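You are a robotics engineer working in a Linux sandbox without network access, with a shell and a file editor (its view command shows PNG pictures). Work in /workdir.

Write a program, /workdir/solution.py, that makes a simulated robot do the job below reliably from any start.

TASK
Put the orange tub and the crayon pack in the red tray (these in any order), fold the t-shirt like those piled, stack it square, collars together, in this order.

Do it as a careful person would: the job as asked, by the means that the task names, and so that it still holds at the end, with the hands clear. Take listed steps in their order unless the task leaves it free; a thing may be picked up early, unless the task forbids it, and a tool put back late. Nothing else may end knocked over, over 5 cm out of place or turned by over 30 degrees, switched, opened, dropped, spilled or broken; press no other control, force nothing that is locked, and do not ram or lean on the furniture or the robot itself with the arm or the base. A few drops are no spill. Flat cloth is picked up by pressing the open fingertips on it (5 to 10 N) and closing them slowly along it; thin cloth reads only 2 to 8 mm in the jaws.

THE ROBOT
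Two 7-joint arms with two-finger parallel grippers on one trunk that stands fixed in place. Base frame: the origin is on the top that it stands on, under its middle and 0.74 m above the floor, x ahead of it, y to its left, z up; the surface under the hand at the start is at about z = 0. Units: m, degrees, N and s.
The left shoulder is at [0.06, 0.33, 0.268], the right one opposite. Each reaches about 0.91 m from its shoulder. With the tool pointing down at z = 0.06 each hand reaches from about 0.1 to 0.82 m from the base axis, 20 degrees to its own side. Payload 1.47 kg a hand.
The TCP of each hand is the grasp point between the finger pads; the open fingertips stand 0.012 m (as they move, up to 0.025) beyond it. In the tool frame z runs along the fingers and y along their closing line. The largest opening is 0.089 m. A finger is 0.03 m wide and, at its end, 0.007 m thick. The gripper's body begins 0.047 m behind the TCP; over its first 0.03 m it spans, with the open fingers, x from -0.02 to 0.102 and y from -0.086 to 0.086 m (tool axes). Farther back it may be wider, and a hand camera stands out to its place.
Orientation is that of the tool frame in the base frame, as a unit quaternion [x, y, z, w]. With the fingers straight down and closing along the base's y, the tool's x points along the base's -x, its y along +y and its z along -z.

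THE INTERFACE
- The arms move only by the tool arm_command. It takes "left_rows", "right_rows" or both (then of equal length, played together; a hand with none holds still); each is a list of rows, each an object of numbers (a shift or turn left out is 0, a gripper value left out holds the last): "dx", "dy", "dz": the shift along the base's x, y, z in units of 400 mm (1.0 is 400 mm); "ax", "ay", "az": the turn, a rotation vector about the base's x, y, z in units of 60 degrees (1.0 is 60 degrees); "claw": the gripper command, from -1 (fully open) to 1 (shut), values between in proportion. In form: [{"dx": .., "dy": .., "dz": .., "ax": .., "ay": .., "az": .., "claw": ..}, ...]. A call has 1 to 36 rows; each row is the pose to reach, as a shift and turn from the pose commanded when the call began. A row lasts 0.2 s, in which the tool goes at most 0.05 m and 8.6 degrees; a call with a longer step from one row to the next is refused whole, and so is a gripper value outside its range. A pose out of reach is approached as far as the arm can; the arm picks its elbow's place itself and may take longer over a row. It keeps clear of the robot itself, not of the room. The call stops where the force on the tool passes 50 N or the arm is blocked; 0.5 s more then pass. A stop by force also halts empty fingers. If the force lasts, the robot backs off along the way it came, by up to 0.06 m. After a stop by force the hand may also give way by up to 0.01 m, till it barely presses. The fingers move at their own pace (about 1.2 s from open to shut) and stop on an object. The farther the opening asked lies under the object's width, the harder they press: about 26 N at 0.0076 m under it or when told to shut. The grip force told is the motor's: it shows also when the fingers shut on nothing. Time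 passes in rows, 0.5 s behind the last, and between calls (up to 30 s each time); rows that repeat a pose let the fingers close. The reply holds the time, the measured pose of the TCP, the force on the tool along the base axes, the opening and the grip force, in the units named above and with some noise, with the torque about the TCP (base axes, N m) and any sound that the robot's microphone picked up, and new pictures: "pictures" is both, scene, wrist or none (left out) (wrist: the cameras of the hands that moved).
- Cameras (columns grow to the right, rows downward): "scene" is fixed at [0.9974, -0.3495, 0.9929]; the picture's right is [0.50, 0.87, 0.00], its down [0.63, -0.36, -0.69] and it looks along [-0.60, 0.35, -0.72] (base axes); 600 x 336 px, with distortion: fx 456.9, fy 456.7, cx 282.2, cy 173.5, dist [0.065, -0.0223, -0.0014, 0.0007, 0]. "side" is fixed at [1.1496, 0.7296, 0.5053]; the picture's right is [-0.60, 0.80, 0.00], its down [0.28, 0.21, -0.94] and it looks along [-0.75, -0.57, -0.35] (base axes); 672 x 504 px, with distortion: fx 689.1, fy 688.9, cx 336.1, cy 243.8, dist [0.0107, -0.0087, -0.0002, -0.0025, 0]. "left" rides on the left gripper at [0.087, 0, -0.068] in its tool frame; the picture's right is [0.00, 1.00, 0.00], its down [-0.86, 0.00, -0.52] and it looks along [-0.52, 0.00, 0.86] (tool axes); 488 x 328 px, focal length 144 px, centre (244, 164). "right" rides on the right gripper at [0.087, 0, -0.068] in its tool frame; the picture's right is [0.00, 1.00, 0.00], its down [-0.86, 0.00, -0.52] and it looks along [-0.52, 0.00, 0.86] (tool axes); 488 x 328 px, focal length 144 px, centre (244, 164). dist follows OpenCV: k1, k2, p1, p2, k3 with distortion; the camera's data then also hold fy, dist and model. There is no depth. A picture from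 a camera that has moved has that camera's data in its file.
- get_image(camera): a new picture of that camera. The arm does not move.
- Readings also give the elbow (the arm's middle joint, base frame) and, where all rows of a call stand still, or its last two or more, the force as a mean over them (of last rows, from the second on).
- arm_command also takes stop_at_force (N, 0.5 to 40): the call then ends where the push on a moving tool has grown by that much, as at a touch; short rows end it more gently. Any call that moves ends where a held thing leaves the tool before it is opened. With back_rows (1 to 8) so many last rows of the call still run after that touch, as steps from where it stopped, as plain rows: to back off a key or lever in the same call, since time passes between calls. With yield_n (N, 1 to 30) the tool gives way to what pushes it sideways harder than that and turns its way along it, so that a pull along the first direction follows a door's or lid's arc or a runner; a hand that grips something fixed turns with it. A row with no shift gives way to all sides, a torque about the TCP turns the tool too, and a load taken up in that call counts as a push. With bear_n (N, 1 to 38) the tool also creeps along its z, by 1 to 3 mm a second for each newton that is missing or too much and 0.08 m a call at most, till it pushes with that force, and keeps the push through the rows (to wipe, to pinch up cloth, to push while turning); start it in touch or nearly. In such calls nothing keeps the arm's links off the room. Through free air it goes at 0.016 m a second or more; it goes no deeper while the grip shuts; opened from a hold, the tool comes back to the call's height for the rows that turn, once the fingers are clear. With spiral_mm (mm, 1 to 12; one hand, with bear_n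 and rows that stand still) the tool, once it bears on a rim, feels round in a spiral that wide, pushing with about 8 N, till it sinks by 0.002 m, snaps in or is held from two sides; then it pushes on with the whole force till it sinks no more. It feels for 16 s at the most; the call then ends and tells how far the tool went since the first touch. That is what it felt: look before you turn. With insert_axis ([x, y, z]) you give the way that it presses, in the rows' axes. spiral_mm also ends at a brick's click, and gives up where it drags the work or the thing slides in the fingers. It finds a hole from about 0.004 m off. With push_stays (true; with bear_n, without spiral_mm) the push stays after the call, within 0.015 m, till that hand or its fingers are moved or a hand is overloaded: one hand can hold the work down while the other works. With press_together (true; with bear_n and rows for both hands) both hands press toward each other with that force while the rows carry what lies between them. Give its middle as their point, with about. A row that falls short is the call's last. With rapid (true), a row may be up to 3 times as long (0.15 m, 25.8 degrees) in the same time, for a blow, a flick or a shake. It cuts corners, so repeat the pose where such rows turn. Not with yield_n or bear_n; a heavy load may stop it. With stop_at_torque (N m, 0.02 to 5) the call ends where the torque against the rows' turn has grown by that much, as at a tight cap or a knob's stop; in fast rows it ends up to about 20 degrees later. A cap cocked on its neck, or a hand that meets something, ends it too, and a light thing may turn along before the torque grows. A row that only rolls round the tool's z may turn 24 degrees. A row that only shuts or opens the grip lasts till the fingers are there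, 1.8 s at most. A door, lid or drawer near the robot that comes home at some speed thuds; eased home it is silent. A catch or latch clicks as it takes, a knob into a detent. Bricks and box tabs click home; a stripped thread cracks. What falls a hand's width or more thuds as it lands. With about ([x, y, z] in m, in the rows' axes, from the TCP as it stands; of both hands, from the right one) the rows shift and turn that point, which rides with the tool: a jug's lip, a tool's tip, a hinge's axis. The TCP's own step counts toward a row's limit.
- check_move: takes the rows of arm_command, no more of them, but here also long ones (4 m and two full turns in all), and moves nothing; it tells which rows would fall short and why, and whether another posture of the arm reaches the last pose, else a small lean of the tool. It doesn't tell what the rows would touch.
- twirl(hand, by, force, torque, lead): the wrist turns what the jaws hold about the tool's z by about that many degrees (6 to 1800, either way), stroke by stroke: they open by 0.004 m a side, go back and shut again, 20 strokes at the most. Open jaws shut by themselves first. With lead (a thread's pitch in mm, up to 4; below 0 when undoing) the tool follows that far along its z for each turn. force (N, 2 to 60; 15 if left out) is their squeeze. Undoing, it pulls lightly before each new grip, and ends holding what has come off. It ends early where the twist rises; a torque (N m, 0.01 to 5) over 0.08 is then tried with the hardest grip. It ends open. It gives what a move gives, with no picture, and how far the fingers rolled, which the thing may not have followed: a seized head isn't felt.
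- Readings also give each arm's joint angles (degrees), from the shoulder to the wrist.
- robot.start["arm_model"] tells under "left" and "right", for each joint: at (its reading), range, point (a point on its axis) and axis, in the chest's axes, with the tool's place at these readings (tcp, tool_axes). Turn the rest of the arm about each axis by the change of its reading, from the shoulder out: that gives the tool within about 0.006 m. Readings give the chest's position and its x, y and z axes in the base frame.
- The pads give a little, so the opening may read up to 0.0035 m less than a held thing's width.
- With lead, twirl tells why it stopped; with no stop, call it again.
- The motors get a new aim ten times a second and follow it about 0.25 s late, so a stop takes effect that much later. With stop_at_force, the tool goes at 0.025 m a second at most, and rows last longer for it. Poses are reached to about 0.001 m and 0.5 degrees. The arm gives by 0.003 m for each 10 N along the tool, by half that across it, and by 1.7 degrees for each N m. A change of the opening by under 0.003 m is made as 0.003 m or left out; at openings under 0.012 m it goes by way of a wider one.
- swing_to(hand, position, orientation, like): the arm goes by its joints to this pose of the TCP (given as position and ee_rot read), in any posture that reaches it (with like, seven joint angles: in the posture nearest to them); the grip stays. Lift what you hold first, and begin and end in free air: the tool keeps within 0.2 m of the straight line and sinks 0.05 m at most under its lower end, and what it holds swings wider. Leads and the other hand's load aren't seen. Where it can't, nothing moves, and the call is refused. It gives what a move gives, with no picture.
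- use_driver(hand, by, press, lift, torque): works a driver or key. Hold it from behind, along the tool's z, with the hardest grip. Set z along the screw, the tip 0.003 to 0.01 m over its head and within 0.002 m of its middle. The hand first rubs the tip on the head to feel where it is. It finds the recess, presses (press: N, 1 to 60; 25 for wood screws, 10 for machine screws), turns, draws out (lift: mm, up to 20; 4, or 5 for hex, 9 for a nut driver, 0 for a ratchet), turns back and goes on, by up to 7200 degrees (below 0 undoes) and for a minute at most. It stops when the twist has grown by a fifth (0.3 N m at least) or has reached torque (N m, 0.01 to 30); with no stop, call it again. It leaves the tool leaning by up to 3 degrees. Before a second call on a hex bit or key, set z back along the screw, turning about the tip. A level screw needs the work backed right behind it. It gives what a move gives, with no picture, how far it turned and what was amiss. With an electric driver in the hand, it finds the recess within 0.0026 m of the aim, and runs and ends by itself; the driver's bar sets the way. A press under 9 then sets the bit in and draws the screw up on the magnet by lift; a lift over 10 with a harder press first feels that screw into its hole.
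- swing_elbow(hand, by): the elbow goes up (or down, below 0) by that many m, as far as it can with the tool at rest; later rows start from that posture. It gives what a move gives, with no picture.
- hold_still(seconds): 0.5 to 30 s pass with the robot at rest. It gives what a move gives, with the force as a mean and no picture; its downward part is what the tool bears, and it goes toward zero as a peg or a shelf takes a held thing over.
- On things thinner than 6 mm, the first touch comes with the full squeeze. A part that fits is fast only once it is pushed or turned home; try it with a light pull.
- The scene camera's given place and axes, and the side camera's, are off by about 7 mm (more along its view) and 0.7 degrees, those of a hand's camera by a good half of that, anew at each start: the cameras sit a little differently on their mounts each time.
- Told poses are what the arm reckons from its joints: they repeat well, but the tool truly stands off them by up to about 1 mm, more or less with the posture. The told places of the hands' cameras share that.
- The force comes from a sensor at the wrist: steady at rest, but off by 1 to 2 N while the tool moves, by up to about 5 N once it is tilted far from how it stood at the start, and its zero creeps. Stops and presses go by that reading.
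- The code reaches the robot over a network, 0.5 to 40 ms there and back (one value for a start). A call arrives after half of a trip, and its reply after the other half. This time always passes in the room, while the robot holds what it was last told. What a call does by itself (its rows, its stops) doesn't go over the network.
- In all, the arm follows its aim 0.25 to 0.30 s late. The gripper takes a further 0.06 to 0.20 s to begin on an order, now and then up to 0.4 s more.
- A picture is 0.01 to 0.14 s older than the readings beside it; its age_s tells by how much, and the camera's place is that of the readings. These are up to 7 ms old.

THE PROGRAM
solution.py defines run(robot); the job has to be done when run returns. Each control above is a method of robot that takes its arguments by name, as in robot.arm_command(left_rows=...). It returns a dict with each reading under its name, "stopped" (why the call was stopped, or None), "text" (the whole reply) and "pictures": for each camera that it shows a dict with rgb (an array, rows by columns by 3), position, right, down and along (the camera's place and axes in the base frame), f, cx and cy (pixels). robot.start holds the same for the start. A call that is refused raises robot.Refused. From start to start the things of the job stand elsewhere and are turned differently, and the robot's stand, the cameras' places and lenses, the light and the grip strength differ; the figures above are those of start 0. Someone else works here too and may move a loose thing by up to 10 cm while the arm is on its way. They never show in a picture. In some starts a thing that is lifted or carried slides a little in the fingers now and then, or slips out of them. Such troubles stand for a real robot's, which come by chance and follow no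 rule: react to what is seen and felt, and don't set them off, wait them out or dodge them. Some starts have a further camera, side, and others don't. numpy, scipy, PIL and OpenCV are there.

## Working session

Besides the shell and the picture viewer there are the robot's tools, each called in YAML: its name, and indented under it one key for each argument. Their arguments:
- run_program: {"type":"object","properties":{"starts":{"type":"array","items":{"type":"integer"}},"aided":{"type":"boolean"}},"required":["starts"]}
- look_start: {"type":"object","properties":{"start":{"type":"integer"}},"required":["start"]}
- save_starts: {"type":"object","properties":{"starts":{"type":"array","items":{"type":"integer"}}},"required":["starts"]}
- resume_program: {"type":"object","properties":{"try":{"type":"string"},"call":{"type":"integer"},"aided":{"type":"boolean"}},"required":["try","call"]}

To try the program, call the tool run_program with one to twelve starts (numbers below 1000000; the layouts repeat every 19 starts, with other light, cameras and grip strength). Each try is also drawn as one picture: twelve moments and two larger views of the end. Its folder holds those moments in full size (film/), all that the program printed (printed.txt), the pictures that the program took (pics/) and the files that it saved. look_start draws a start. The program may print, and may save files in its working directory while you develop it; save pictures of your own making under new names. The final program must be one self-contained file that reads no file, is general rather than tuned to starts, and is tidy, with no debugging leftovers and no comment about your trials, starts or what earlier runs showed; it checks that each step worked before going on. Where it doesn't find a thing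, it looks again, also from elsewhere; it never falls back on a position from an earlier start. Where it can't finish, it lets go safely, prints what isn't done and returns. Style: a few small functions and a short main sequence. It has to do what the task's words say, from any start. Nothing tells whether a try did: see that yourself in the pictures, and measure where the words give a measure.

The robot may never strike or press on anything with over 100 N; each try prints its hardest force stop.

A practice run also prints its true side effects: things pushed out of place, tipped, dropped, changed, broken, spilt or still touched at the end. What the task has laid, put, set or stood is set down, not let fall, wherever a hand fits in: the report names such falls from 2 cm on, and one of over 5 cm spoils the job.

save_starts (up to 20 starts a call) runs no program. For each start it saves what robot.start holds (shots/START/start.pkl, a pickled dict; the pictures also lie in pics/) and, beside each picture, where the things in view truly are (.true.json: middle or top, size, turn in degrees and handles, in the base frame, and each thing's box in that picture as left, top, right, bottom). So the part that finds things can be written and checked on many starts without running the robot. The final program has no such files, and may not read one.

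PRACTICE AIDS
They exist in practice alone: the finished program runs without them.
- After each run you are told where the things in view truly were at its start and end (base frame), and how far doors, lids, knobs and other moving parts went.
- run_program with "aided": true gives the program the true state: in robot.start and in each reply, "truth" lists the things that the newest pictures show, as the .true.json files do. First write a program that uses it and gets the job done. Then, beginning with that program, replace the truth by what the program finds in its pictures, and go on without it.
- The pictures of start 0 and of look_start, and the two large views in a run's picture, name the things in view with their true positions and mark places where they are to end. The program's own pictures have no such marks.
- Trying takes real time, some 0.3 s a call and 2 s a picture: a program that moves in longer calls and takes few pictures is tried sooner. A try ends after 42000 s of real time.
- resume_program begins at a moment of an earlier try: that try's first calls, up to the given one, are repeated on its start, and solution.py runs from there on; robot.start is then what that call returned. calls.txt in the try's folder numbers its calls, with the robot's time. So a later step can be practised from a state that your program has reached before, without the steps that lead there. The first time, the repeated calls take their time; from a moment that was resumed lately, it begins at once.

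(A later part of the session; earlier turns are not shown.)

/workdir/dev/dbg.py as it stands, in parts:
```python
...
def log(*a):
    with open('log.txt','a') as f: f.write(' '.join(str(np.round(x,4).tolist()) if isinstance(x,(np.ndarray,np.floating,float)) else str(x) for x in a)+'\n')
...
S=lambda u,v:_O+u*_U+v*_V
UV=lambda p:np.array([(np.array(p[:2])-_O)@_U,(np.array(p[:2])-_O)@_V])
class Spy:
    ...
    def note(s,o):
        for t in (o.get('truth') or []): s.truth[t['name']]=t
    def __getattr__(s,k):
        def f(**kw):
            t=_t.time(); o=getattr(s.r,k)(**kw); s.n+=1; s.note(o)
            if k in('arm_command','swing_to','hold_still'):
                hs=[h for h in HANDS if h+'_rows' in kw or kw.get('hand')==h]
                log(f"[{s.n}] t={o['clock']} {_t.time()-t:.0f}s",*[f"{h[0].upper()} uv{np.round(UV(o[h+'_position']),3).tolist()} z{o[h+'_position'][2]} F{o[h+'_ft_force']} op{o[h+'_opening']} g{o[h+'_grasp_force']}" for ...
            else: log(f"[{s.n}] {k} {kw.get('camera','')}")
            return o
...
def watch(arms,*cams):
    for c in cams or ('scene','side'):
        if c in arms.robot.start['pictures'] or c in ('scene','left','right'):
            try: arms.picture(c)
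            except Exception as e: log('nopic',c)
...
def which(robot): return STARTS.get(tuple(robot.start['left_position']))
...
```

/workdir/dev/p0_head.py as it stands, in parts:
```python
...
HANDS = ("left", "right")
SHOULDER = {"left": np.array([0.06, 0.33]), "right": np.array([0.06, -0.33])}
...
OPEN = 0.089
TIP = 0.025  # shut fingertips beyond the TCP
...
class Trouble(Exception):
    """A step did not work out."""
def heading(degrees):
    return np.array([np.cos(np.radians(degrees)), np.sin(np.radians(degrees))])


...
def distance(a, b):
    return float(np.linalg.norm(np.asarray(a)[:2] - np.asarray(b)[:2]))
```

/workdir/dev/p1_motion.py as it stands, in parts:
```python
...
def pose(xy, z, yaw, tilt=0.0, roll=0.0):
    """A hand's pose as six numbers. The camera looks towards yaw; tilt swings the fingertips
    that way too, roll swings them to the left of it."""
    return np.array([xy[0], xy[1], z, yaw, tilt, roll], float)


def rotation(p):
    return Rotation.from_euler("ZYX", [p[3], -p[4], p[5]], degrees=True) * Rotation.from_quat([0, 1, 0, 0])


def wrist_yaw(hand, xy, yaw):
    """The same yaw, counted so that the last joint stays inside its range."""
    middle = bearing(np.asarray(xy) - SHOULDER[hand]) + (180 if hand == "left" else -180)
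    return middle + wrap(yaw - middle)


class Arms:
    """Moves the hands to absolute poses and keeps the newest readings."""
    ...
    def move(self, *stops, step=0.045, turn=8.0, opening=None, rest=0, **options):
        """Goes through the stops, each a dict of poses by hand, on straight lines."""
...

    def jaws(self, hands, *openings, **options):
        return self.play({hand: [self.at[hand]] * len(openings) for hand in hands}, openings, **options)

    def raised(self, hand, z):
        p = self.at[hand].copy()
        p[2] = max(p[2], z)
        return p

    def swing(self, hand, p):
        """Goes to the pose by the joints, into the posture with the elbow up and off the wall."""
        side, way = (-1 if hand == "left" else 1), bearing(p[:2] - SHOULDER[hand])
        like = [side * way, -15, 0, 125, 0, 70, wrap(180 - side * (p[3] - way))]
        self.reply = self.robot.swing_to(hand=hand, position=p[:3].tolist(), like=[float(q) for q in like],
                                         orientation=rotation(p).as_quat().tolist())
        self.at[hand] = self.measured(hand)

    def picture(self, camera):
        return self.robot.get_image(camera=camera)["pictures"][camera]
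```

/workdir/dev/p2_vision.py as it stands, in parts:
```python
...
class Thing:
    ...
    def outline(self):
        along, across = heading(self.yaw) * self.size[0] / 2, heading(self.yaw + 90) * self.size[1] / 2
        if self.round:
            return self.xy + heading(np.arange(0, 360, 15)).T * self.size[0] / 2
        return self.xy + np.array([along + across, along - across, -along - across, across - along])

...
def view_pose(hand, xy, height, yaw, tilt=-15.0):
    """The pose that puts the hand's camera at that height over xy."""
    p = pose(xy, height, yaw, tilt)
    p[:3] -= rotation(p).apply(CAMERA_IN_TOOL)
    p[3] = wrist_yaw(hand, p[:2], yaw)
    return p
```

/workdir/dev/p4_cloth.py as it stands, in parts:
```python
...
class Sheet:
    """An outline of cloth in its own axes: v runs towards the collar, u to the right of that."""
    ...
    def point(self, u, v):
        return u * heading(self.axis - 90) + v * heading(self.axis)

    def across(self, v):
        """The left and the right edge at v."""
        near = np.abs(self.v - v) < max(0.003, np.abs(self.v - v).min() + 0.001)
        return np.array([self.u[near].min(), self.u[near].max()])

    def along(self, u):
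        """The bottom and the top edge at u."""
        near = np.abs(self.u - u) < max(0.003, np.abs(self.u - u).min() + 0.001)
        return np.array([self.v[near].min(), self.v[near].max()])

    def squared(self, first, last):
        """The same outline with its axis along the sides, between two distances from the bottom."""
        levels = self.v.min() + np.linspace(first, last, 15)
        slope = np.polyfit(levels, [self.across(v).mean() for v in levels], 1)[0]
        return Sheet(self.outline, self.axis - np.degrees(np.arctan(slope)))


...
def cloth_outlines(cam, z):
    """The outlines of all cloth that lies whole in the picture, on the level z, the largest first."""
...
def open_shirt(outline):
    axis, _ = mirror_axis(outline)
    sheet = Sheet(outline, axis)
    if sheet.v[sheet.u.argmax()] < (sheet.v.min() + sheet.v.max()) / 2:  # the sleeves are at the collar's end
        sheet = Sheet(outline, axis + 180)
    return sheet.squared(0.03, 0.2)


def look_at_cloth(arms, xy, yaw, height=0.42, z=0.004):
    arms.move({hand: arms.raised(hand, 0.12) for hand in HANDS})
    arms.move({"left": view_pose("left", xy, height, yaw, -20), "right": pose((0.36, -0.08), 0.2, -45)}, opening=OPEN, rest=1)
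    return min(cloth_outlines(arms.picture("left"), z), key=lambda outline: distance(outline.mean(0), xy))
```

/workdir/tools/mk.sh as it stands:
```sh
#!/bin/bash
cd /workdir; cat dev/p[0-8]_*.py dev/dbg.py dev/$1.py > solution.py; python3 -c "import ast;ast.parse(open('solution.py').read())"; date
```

View /workdir/out/a.png

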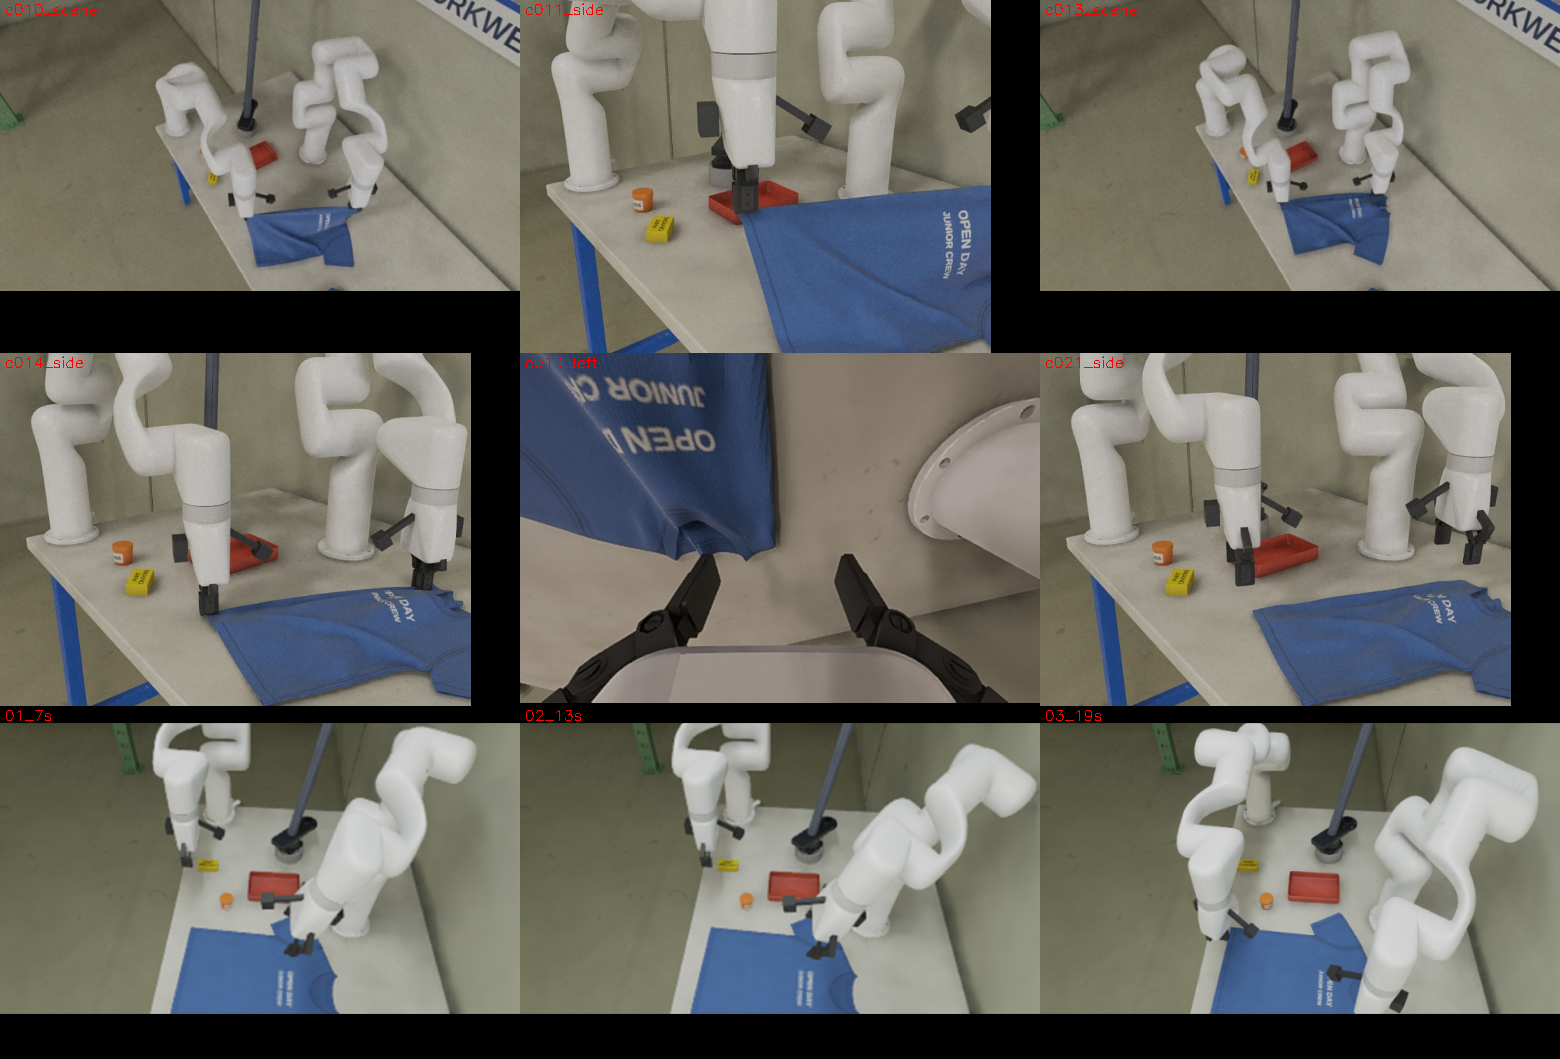

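```bash
cd /workdir; python3 - <<'E'
s=open('dev/dbg.py').read()
s=s.replace("""g{o[h+'_grasp_force']}" for h in hs],""","""g{o[h+'_grasp_force']}" for h in hs],('eL%s q%s'%(np.round(UV(o['left_elbow']),2).tolist(),[int(q) for q in o['left_joint angles']]) if 'left' in hs else ''),""")
s=s.replace("for t in (o.get('truth') or []): s.truth[t['name']]=t","""for t in (o.get('truth') or []):
            if not(t['name'].startswith('folded') and t['centre'][2]<0.02): s.truth[t['name']]=t""")
open('dev/dbg.py','w').write(s)
s=open('dev/p1_motion.py').read()
s=s.replace('''    def jaws(self''','''    def go(self, *stops, **options):
        """A move that has to arrive."""
        if not self.move(*stops, **options):
            raise Trouble(self.reply["stopped"] or "a pose was out of reach")

    def jaws(self''')
open('dev/p1_motion.py','w').write(s)
s=open('dev/p4_cloth.py').read()
s=s[:s.index('def look_at_cloth')]+'''def look_at_cloth(arms, xy, yaw, height=0.46, z=0.004):
    arms.go({hand: arms.raised(hand, 0.1) for hand in HANDS},
            {"left": view_pose("left", xy, height, yaw, -12), "right": pose((0.34, -0.12), 0.2, -45)}, opening=OPEN, rest=1)
    return min(cloth_outlines(arms.picture("left"), z), key=lambda outline: distance(outline.mean(0), xy))

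'''
open('dev/p4_cloth.py','w').write(s)
E
cat > dev/e5.py <<'E'

def tipped(xy,z,yaw,tilt=0,roll=0):
    """pose whose lowest fingertip corner is at height z, and whose fingertip middle is over xy"""
    p=pose(xy,0,yaw,tilt,roll); r=rotation(p)
    p[:3]-=r.apply([0,0,TIP]); p[2]+=z+0.014*abs(np.sin(np.radians(tilt)))
    return p
def up(p,d): return p+[0,0,d,0,0,0]
def pinch(arms,spots,op,top=0.004,N=7):
    arms.go({h:up(tipped(s[0],top,*s[1:]),0.04) for h,s in spots.items()},opening=op)
    arms.go({h:tipped(s[0],top,*s[1:]) for h,s in spots.items()},step=0.02)
    arms.jaws(list(spots),op,0,bear_n=N)

def fold_under(arms,g0,a0,g1,a1,side,H,P,tilt0=0):
    yaw=lambda h,xy,a: wrist_yaw(h,xy,a+180)
    pinch(arms,{h:(g0[h],yaw(h,g0[h],a0),tilt0 if h=='left' else 0) for h in HANDS},P['op'])
    out=side*heading(a1-90)
    g1={h:g1[h]+(1 if h=='left' else -1)*P['ten']/2*heading(a1) for h in HANDS}
    def at(back,z,rr=0,tl=0): return {h:tipped(g1[h]-out*back,z,yaw(h,g1[h],a1),tl if h=='left' else 0,rr if h=='right' else 0) for h in HANDS}
    top=at(H,H,25 if side<0 else 0)
    first={h:arms.at[h]+(top[h]-arms.at[h])*[.12,.12,.25,.12,.12,0] for h in HANDS}
    arms.go(first,top,step=P['step'],rest=1); watch(arms,'scene')
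    arms.go(at(0.025,0.018),at(0.008,0.008),step=P['step'])
    arms.jaws(HANDS,0.02)
    if P.get('sweep'): arms.go(at(-0.012,0.012),at(-0.012,0.06),step=0.02)
    else: arms.go(at(0.008,0.06),step=0.03)

def sides(arms,P):
    sh=open_shirt(look_at_cloth(arms,(0.45,0.31),315))
    W=P['W']
    l,r=np.mean([sh.across(sh.v.min()+d) for d in (0.05,0.1,0.15,0.2)],0); mid=(l+r)/2
    u=mid-W/2; b,t=sh.along(u); hang=np.ptp(sh.u)/2-W/2
    neck=abs(sh.u[sh.v.argmax()]-mid); flap=(r-l-W)/2
    log('shirt',sh.axis,r-l,np.ptp(sh.u),np.ptp(sh.v),t-b,UV(sh.point(mid,b)),neck)
    g0={'right':sh.point(u,b+0.018),'left':sh.point(u,t-0.02)}
    L=distance(*g0.values())
    a1=108; N=S(-0.216,0.121)
    g1={'right':N,'left':N+heading(a1)*L}
    tilt=next(t for t in range(0,-45,-5) if distance(g0['left']+0.27*np.sin(np.radians(t))*heading(sh.axis),SHOULDER['left'])>0.25)
    log('tilt',tilt)
    fold_under(arms,g0,sh.axis,g1,a1,-1,P['H'],P,tilt)
    c=N+0.21*heading(a1)+0.12*heading(a1-90)
    sh=Sheet(look_at_cloth(arms,c,a1+180),a1)
    vs=N@heading(a1)+np.linspace(0.02,L-0.02,15); k=np.polyfit(vs,[sh.across(v)[0] for v in vs],1)
    sh=Sheet(sh.outline,a1-np.degrees(np.arctan(k[0]))); v0=N@heading(sh.axis)
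    near=np.mean([sh.across(v0+d)[0] for d in np.linspace(0.02,L-0.02,15)])
    log('after1',sh.axis,'near',near-N@heading(sh.axis-90),[np.round(sh.across(v0+d)-near,3).tolist() for d in (0.0,0.1,0.2,0.3,0.38)],np.ptp(sh.v))
    uh=near+W; b=sh.along(uh)[0]
    sel=sh.u>near+W/2; un=sh.u[sel][sh.v[sel].argmax()]; us=un+W/2-neck; t=sh.along(us)[1]
    log('op2 grips',uh-near,us-near,t-b-0.038,L)
    g0={'right':sh.point(uh,b+0.018),'left':sh.point(us,t-0.02)}
    vb=sh.along(near+0.02)[0]+0.018
    g1={'right':sh.point(near+W,vb),'left':sh.point(near+W,vb+L)}
    fold_under(arms,g0,sh.axis,g1,sh.axis,1,hang+0.005,P)
    sh=Sheet(look_at_cloth(arms,c,a1+180),a1).squared(0.03,0.38)
    log('after2',sh.axis,[float(np.round(np.ptp(sh.across(sh.v.min()+d)),3)) for d in (0.02,0.1,0.2,0.3,0.4)],np.ptp(sh.v))
    return sh

def halve(arms,sh,P):
    a=sh.axis; v=sh.v.max()-0.232; l,r=sh.across(v)
    g={'right':sh.point(l+0.018,v),'left':sh.point(r-0.018,v)}
    yaw={'right':wrist_yaw('right',g['right'],a-90),'left':wrist_yaw('left',g['left'],a+90)}
    arms.go({'left':tipped(g['left'],0.1,yaw['left'],15)},opening=P['op3'])
    pinch(arms,{h:(g[h],yaw[h],15) for h in HANDS},P['op3'],0.009)
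    def at(d,z): return {h:tipped(g[h]+d*heading(a)+(0.003 if h=='left' else -0.003)*heading(a-90),z,yaw[h],15) for h in HANDS}
    arms.go(at(0.05,0.235),step=0.03,rest=1); watch(arms)
    arms.go(at(-0.17,0.025),at(-0.19,0.012),step=0.03)
    arms.jaws(HANDS,0.03)
    arms.go(at(-0.205,0.025),at(-0.205,0.07),step=0.025)
    c=(g['left']+g['right'])/2-0.08*heading(a)
    sh=Sheet(look_at_cloth(arms,c,a+90,0.3,0.012),a).squared(0.03,0.18); watch(arms)
    log('after3',sh.axis,[float(np.round(np.ptp(sh.across(sh.v.min()+d)),3)) for d in (0.02,0.07,0.12,0.17)],np.ptp(sh.v))
    return sh

def carry(arms,sh,P,whole=False):
    T=arms.robot.truth['folded blue t-shirt']; pc=np.array(T['centre'][:2]); pa=T['yaw']+90
    a=sh.axis
    v=sh.v.max()-0.232 if whole else sh.v.min()+P['in']; g=sh.point(sh.across(v+0.02).mean(),v)
    yaw=wrist_yaw('left',g,a+90)
    pinch(arms,{'left':(g,yaw,0)},P['opT'],0.012)
    arms.go({'left':tipped(g+0.15*heading(a)*(not whole),0.25,yaw)},step=0.03,rest=1); watch(arms,'scene','side','right')
    y1=wrist_yaw('left',pc,pa+90)
    at=lambda d,z,t=0,r=0:{'left':tipped(pc+d*heading(pa),z,y1,t,r)}
    arms.go({'left':up(arms.at['left'],0.04)},at(0.11,0.29,-35),step=0.03,rest=1); watch(arms)
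    arms.go(at(-0.085,0.075,-30),at(-0.105,0.052,-30),step=0.025)
    arms.jaws(['left'],0.04)
    arms.go(at(-0.125,0.07,-30),at(-0.125,0.13,-35),step=0.025)
    arms.go({'left':view_pose('left',pc,0.3,y1,-28)},opening=OPEN,rest=1); watch(arms,'left','scene','side')

VAR={2:dict(W=0.189,op=0.025,ten=0.015,step=0.03,sweep=1,H=0.17,op3=0.04,opT=0.06,**{'in':0.012}),
     3:dict(W=0.189,op=0.025,ten=0.01,step=0.03,sweep=0,H=0.24,op3=0.04,opT=0.04,**{'in':0.028}),
     4:dict(W=0.178,op=0.03,ten=0.015,step=0.03,sweep=1,H=0.24,op3=0.03,opT=0.06,**{'in':0.012}),
     7:dict(W=0.178,op=0.03,ten=0.01,step=0.03,sweep=0,H=0.21,whole=1,opT=0.07),
     12:dict(W=0.183,op=0.02,ten=0.015,step=0.04,sweep=0,H=0.24,op3=0.05,opT=0.08,**{'in':0.025})}
def run(robot):
    P=VAR[which(robot)]; log(P)
    arms=Arms(Spy(robot))
    try:
        arms.swing('right',pose((0.34,-0.12),0.2,-45))
        arms.swing('left',view_pose('left',(0.45,0.31),0.46,315,-12))
        sh=sides(arms,P)
        if not P.get('whole'): sh=halve(arms,sh,P)
        carry(arms,sh,P,bool(P.get('whole')))
    except Trouble as e: log('TROUBLE',e)
E
tools/mk.sh e5
```

```text
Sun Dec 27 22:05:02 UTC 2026
```

run_program:
  starts: [2,3,4,7,12]
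  aided: true

```text
start 2: the program ran to its end; ended at 24 s after 13 calls; force stops 0; side effects: none; picture: runs/007_start2/film.png
truly, at the start (base frame, m): orange tub middle [0.344, -0.029, 0.021], turned 140.0 degrees; odds tray top [0.156, 0.085, 0.004], turned 135.0 degrees; crayon pack middle [0.134, -0.064, 0.011], turned -87.0 degrees; blue t-shirt middle [0.44, 0.292, 0.002], its own corners (two of the hem, then the upper outer ends) [[0.49, 0.011, 0.002], [0.722, 0.249, 0.002], [0.535, 0.553, 0.003], [0.182, 0.192, 0.003]], the middle of its top edge [0.295, 0.434, 0.002], 100% lying open; red tray middle [0.156, 0.085, 0.015], turned 135.0 degrees
truly, at the end (base frame, m): orange tub middle [0.344, -0.029, 0.021], turned 140.0 degrees; odds tray top [0.156, 0.085, 0.004], turned 135.0 degrees; crayon pack middle [0.134, -0.064, 0.011], turned -87.0 degrees; blue t-shirt middle [0.409, 0.325, 0.005], its own corners (two of the hem, then the upper outer ends) [[0.408, 0.089, 0.002], [0.616, 0.159, 0.002], [0.551, 0.517, 0.002], [0.391, 0.421, 0.001]], the middle of its top edge [0.338, 0.507, 0.002], 76% lying open; red tray middle [0.156, 0.085, 0.015], turned 135.0 degrees

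start 3: the program ran to its end; ended at 27 s after 12 calls; force stops 0; side effects: none; picture: runs/007_start3/film.png
truly, at the start (base frame, m): orange tub middle [0.316, 0.031, 0.021], turned -147.0 degrees; odds tray top [0.156, 0.085, 0.004], turned 135.0 degrees; crayon pack middle [0.261, -0.139, 0.011], turned 136.0 degrees; blue t-shirt middle [0.419, 0.307, 0.002], its own corners (two of the hem, then the upper outer ends) [[0.454, 0.023, 0.002], [0.699, 0.249, 0.002], [0.527, 0.562, 0.002], [0.156, 0.22, 0.003]], the middle of its top edge [0.282, 0.456, 0.002], 100% lying open; folded blue t-shirt middle [0.773, 0.546, 0.031], turned 24.0 degrees; red tray middle [0.156, 0.085, 0.015], turned 135.0 degrees
truly, at the end (base frame, m): orange tub middle [0.316, 0.031, 0.021], turned -147.0 degrees; odds tray top [0.156, 0.085, 0.004], turned 135.0 degrees; crayon pack middle [0.261, -0.139, 0.011], turned 136.0 degrees; blue t-shirt middle [0.419, 0.334, 0.006], its own corners (two of the hem, then the upper outer ends) [[0.445, 0.1, 0.002], [0.626, 0.167, 0.003], [0.546, 0.525, 0.002], [0.405, 0.433, 0.001]], the middle of its top edge [0.332, 0.513, 0.002], 74% lying open; red tray middle [0.156, 0.085, 0.015], turned 135.0 degrees

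start 4: the program ran to its end; ended at 29 s after 12 calls; force stops 0; side effects: none; picture: runs/007_start4/film.png
truly, at the start (base frame, m): orange tub middle [0.258, -0.052, 0.021], turned 13.0 degrees; odds tray top [0.156, 0.085, 0.004], turned 135.0 degrees; crayon pack middle [0.137, -0.093, 0.011], turned 145.0 degrees; blue t-shirt middle [0.42, 0.321, 0.002], its own corners (two of the hem, then the upper outer ends) [[0.474, 0.041, 0.002], [0.702, 0.283, 0.002], [0.51, 0.583, 0.003], [0.163, 0.216, 0.003]], the middle of its top edge [0.272, 0.46, 0.002], 100% lying open; red tray middle [0.156, 0.085, 0.015], turned 135.0 degrees
truly, at the end (base frame, m): orange tub middle [0.258, -0.052, 0.021], turned 13.0 degrees; odds tray top [0.156, 0.085, 0.004], turned 135.0 degrees; crayon pack middle [0.137, -0.093, 0.011], turned 145.0 degrees; blue t-shirt middle [0.408, 0.321, 0.005], its own corners (two of the hem, then the upper outer ends) [[0.419, 0.083, 0.001], [0.616, 0.151, 0.006], [0.542, 0.514, 0.002], [0.395, 0.433, 0.001]], the middle of its top edge [0.32, 0.5, 0.002], 76% lying open; red tray middle [0.156, 0.085, 0.015], turned 135.0 degrees

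start 7: the program ran to its end; ended at 24 s after 12 calls; force stops 0; side effects: none; picture: runs/007_start7/film.png
truly, at the start (base frame, m): orange tub middle [0.294, -0.102, 0.021], turned -87.0 degrees; odds tray top [0.156, 0.085, 0.004], turned 135.0 degrees; crayon pack middle [0.355, -0.007, 0.011], turned 173.0 degrees; blue t-shirt middle [0.428, 0.323, 0.002], its own corners (two of the hem, then the upper outer ends) [[0.471, 0.041, 0.002], [0.709, 0.274, 0.002], [0.528, 0.582, 0.003], [0.167, 0.229, 0.003]], the middle of its top edge [0.286, 0.468, 0.002], 100% lying open; folded blue t-shirt middle [0.787, 0.503, 0.031], turned 45.0 degrees; folded blue t-shirt middle [0.786, 0.517, 0.01], turned 42.0 degrees
truly, at the end (base frame, m): orange tub middle [0.294, -0.102, 0.021], turned -87.0 degrees; odds tray top [0.156, 0.085, 0.004], turned 135.0 degrees; crayon pack middle [0.355, -0.007, 0.011], turned 173.0 degrees; blue t-shirt middle [0.416, 0.33, 0.005], its own corners (two of the hem, then the upper outer ends) [[0.437, 0.094, 0.002], [0.627, 0.166, 0.006], [0.549, 0.522, 0.003], [0.392, 0.43, 0.001]], the middle of its top edge [0.335, 0.509, 0.002], 74% lying open; red tray middle [0.156, 0.085, 0.015], turned 135.0 degrees

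start 12: the program ran to its end; ended at 26 s after 12 calls; force stops 0; side effects: none; picture: runs/007_start12/film.png
truly, at the start (base frame, m): orange tub middle [0.305, 0.022, 0.021], turned -84.0 degrees; odds tray top [0.156, 0.085, 0.004], turned 135.0 degrees; crayon pack middle [0.261, -0.091, 0.011], turned 120.0 degrees; blue t-shirt middle [0.452, 0.308, 0.002], its own corners (two of the hem, then the upper outer ends) [[0.5, 0.027, 0.002], [0.733, 0.264, 0.002], [0.547, 0.568, 0.003], [0.193, 0.208, 0.003]], the middle of its top edge [0.307, 0.45, 0.002], 100% lying open; red tray middle [0.156, 0.085, 0.015], turned 135.0 degrees
truly, at the end (base frame, m): orange tub middle [0.305, 0.022, 0.021], turned -84.0 degrees; odds tray top [0.156, 0.085, 0.004], turned 135.0 degrees; crayon pack middle [0.261, -0.091, 0.011], turned 120.0 degrees; blue t-shirt middle [0.426, 0.342, 0.009], its own corners (two of the hem, then the upper outer ends) [[0.461, 0.116, 0.002], [0.585, 0.184, 0.002], [0.572, 0.5, 0.01], [0.415, 0.425, 0.001]], the middle of its top edge [0.326, 0.51, 0.002], 70% lying open; red tray middle [0.156, 0.085, 0.015], turned 135.0 degrees
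```

```bash
cd /workdir; ls; ls runs | tail -20; for s in 2 3 4 7 12; do echo == $s; tail -n 8 runs/007_start$s/log.txt | cut -c1-420; done
```

```text
dev
out
pics
runs
shots
solution.py
start0
tools
004_start4
005_start0
005_start1
005_start11
005_start13
005_start17
005_start5
005_start6
005_start9
006_start12
006_start13
006_start2
006_start3
006_start4
006_start7
007_start12
007_start2
007_start3
007_start4
007_start7
== 2
[7] t=12.1 50s L uv[-0.136, 0.38] z0.0302 F[0.3, 0.7, 6.5] op0.0032 g27.6 R uv[-0.125, 0.006] z0.0272 F[-0.7, 0.2, 6.8] op0.0036 g28.5 eL[-0.27, 0.55] q[22, -16, -15, 170, -23, 43, 164] 
[8] t=15.1 129s L uv[0.113, 0.394] z0.1934 F[0.7, -2.2, 0.0] op0.0027 g27.4 R uv[-0.08, 0.043] z0.1879 F[-0.3, 2.4, -0.2] op0.0032 g27.4 eL[-0.25, 0.57] q[22, -15, -48, 133, -13, 57, 90] 
[9] get_image scene
[10] t=17.5 85s L uv[-0.032, 0.467] z0.0315 F[0.8, -1.9, 1.8] op0.0027 g27.8 R uv[-0.213, 0.11] z0.0304 F[0.3, 2.3, 3.8] op0.0032 g28.5 eL[-0.3, 0.6] q[4, -22, -51, 171, -38, 28, 98] 
[11] t=19.6 37s L uv[-0.031, 0.468] z0.0314 F[-0.1, 0.1, 0.4] op0.02 g0.0 R uv[-0.212, 0.11] z0.0315 F[0.0, -0.3, 0.3] op0.02 g0.0 eL[-0.3, 0.6] q[4, -22, -51, 171, -38, 28, 98] 
[12] t=22.0 24s L uv[-0.049, 0.478] z0.0821 F[0.0, 0.1, 0.3] op0.02 g0.2 R uv[-0.233, 0.119] z0.0795 F[0.0, -0.2, 0.1] op0.02 g0.0 eL[-0.39, 0.65] q[-4, -44, -41, 173, -37, 49, 97] 
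[13] t=24.0 4s L uv[-0.05, 0.48] z0.0845 F[0.1, 0.3, 0.0] op0.0888 g0.2 R uv[-0.234, 0.119] z0.0829 F[-0.1, -0.2, 0.0] op0.0888 g0.0 eL[-0.39, 0.64] q[-7, -43, -37, 173, -34, 49, 95] stopped in row 2 (left hand): the arm was blocked (forearm on something outside); the commanded pose is now the measured one
TROUBLE stopped in row 2 (left hand): the arm was blocked (forearm on something outside); the commanded pose is now the measured one
== 3
[6] t=10.8 20s L uv[-0.117, 0.409] z0.0328 F[0.0, 0.1, 0.1] op0.0248 g0.0 R uv[-0.135, 0.033] z0.0298 F[0.1, -0.1, 0.3] op0.0245 g0.1 eL[-0.26, 0.56] q[33, -17, -32, 169, -35, 50, 164] 
[7] t=16.5 144s L uv[-0.116, 0.41] z0.031 F[0.6, 1.0, 6.4] op0.0043 g3.4 R uv[-0.133, 0.034] z0.0273 F[-0.5, -0.2, 7.0] op0.0036 g4.0 eL[-0.25, 0.56] q[33, -16, -33, 169, -35, 49, 164] 
[8] t=20.6 77s L uv[0.174, 0.361] z0.2628 F[0.4, -0.7, -0.4] op0.0023 g27.6 R uv[-0.016, 0.013] z0.2573 F[-0.8, 2.1, 0.7] op0.0016 g28.1 eL[-0.22, 0.5] q[49, -2, -75, 111, -2, 69, 83] 
[9] get_image scene
[10] t=23.6 51s L uv[-0.032, 0.466] z0.0314 F[1.4, -0.4, 3.2] op0.0023 g27.9 R uv[-0.211, 0.113] z0.0307 F[0.7, 1.2, 4.1] op0.0016 g27.8 eL[-0.29, 0.63] q[14, -27, -62, 170, -49, 32, 106] 
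[11] t=25.6 39s L uv[-0.033, 0.466] z0.0304 F[-0.2, 0.0, 0.5] op0.0196 g0.2 R uv[-0.211, 0.113] z0.0319 F[-0.1, -0.2, 0.4] op0.0196 g0.0 eL[-0.29, 0.63] q[14, -27, -62, 170, -49, 32, 107] 
[12] t=27.4 18s L uv[-0.033, 0.468] z0.0512 F[-0.1, 0.3, 0.1] op0.0196 g0.1 R uv[-0.212, 0.114] z0.0516 F[0.3, -0.3, -0.1] op0.0196 g0.0 eL[-0.32, 0.64] q[7, -32, -54, 170, -45, 39, 104] stopped in row 2 (left hand): the arm was blocked (forearm on something outside); the commanded pose is now the measured one
TROUBLE stopped in row 2 (left hand): the arm was blocked (forearm on something outside); the commanded pose is now the measured one
== 4
[6] t=12.8 8s L uv[-0.12, 0.411] z0.0321 F[0.1, 0.4, -0.3] op0.0307 g0.0 R uv[-0.11, 0.04] z0.0293 F[-0.1, 0.2, 0.0] op0.0301 g0.1 eL[-0.25, 0.56] q[33, -16, -33, 168, -33, 50, 166] 
[7] t=18.6 138s L uv[-0.12, 0.411] z0.0304 F[0.0, 1.0, 9.2] op0.0035 g7.2 R uv[-0.109, 0.04] z0.0283 F[-0.4, 1.2, 5.8] op0.0038 g27.9 eL[-0.25, 0.56] q[32, -16, -33, 169, -33, 49, 166] 
[8] t=22.2 77s L uv[0.174, 0.359] z0.2628 F[0.8, -2.0, -0.5] op0.0035 g7.0 R uv[-0.016, 0.01] z0.2579 F[0.0, 2.5, 0.4] op0.0038 g27.9 eL[-0.22, 0.5] q[47, -1, -72, 111, -1, 68, 82] 
[9] get_image scene
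[10] t=25.1 59s L uv[-0.033, 0.464] z0.0311 F[1.5, -1.3, 2.7] op0.0035 g6.9 R uv[-0.213, 0.11] z0.0303 F[0.2, 2.8, 3.7] op0.0035 g27.7 eL[-0.29, 0.63] q[13, -26, -61, 170, -48, 31, 106] 
[11] t=27.1 43s L uv[-0.034, 0.465] z0.0305 F[0.1, 0.2, 0.0] op0.0195 g0.1 R uv[-0.213, 0.111] z0.0315 F[0.0, 0.1, 0.9] op0.0195 g0.0 eL[-0.29, 0.63] q[13, -26, -61, 171, -48, 31, 106] 
[12] t=29.3 33s L uv[-0.051, 0.475] z0.0419 F[0.0, 0.1, -0.1] op0.0195 g0.2 R uv[-0.232, 0.12] z0.0405 F[0.0, 0.4, 0.2] op0.0195 g0.0 eL[-0.34, 0.64] q[2, -34, -53, 174, -48, 37, 103] stopped in row 5 (left hand): the arm was blocked (forearm on something outside); the commanded pose is now the measured one
TROUBLE stopped in row 5 (left hand): the arm was blocked (forearm on something outside); the commanded pose is now the measured one
== 7
[6] t=10.1 6s L uv[-0.112, 0.414] z0.0327 F[1.0, -0.3, 0.2] op0.0296 g0.0 R uv[-0.119, 0.036] z0.0297 F[0.1, 0.1, 0.1] op0.03 g0.0 eL[-0.25, 0.56] q[32, -16, -33, 168, -35, 50, 164] 
[7] t=15.9 127s L uv[-0.111, 0.414] z0.0303 F[1.0, -0.3, 7.2] op0.0034 g7.0 R uv[-0.117, 0.036] z0.0265 F[-0.5, -0.5, 7.7] op0.0042 g24.8 eL[-0.25, 0.56] q[32, -15, -34, 169, -35, 49, 164] 
[8] t=19.2 133s L uv[0.149, 0.376] z0.2331 F[0.7, -1.3, -0.4] op0.003 g6.5 R uv[-0.043, 0.026] z0.2267 F[0.1, 0.0, -0.6] op0.0042 g25.0 eL[-0.22, 0.57] q[47, -15, -69, 121, -16, 65, 93] 
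[9] get_image scene
[10] t=21.8 81s L uv[-0.032, 0.467] z0.0316 F[1.3, -0.9, 1.7] op0.003 g7.1 R uv[-0.213, 0.113] z0.0293 F[0.6, 1.3, 3.7] op0.0034 g25.0 eL[-0.29, 0.64] q[14, -28, -63, 170, -50, 33, 107] 
[11] t=23.0 19s L uv[-0.031, 0.467] z0.0315 F[0.2, 0.0, -0.3] op0.0205 g0.1 R uv[-0.213, 0.114] z0.0289 F[-0.8, 0.3, 3.9] op0.0198 g0.2 eL[-0.29, 0.64] q[14, -28, -63, 170, -50, 33, 107] 
[12] t=24.3 17s L uv[-0.031, 0.469] z0.0472 F[0.6, -0.4, 0.4] op0.0205 g0.0 R uv[-0.215, 0.113] z0.0442 F[0.1, 0.1, 0.3] op0.0198 g0.0 eL[-0.32, 0.65] q[10, -33, -58, 170, -48, 38, 106] stopped in row 2 (left hand): the arm was blocked (forearm on something outside); the commanded pose is now the measured one
TROUBLE stopped in row 2 (left hand): the arm was blocked (forearm on something outside); the commanded pose is now the measured one
== 12
[6] t=11.0 21s L uv[-0.099, 0.387] z0.0318 F[0.4, -0.4, 0.3] op0.0196 g0.1 R uv[-0.098, 0.011] z0.0306 F[0.0, -0.1, 0.2] op0.0199 g0.0 eL[-0.26, 0.57] q[29, -18, -35, 169, -34, 41, 160] 
[7] t=16.8 132s L uv[-0.098, 0.387] z0.03 F[-0.1, -1.3, 10.5] op0.0032 g8.5 R uv[-0.095, 0.012] z0.0275 F[-0.8, 0.1, 6.9] op0.0016 g21.1 eL[-0.26, 0.57] q[28, -18, -35, 169, -35, 40, 160] 
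[8] t=20.3 74s L uv[0.174, 0.36] z0.2623 F[0.2, -1.6, -0.6] op0.0029 g7.8 R uv[-0.017, 0.01] z0.2553 F[-0.6, 1.1, -0.2] op0.0016 g21.4 eL[-0.22, 0.5] q[42, -1, -68, 111, -1, 69, 82] 
[9] get_image scene
[10] t=22.7 41s L uv[-0.033, 0.465] z0.0317 F[0.9, -1.3, 2.0] op0.0032 g7.3 R uv[-0.215, 0.11] z0.0274 F[0.0, 1.1, 2.4] op0.0016 g20.8 eL[-0.29, 0.63] q[12, -26, -60, 170, -48, 32, 106] 
[11] t=23.8 21s L uv[-0.033, 0.465] z0.0307 F[-0.1, -0.8, 0.8] op0.0199 g0.0 R uv[-0.215, 0.11] z0.0279 F[-0.9, 0.4, 3.9] op0.0196 g0.1 eL[-0.29, 0.63] q[13, -26, -61, 170, -48, 31, 106] 
[12] t=25.6 14s L uv[-0.034, 0.467] z0.055 F[0.0, -0.5, -0.3] op0.0199 g0.0 R uv[-0.214, 0.111] z0.0536 F[-0.1, 0.1, 0.2] op0.0196 g0.1 eL[-0.33, 0.64] q[6, -33, -51, 171, -43, 39, 103] stopped in row 2 (left hand): the arm was blocked (forearm on something outside); the commanded pose is now the measured one
TROUBLE stopped in row 2 (left hand): the arm was blocked (forearm on something outside); the commanded pose is now the measured one
```

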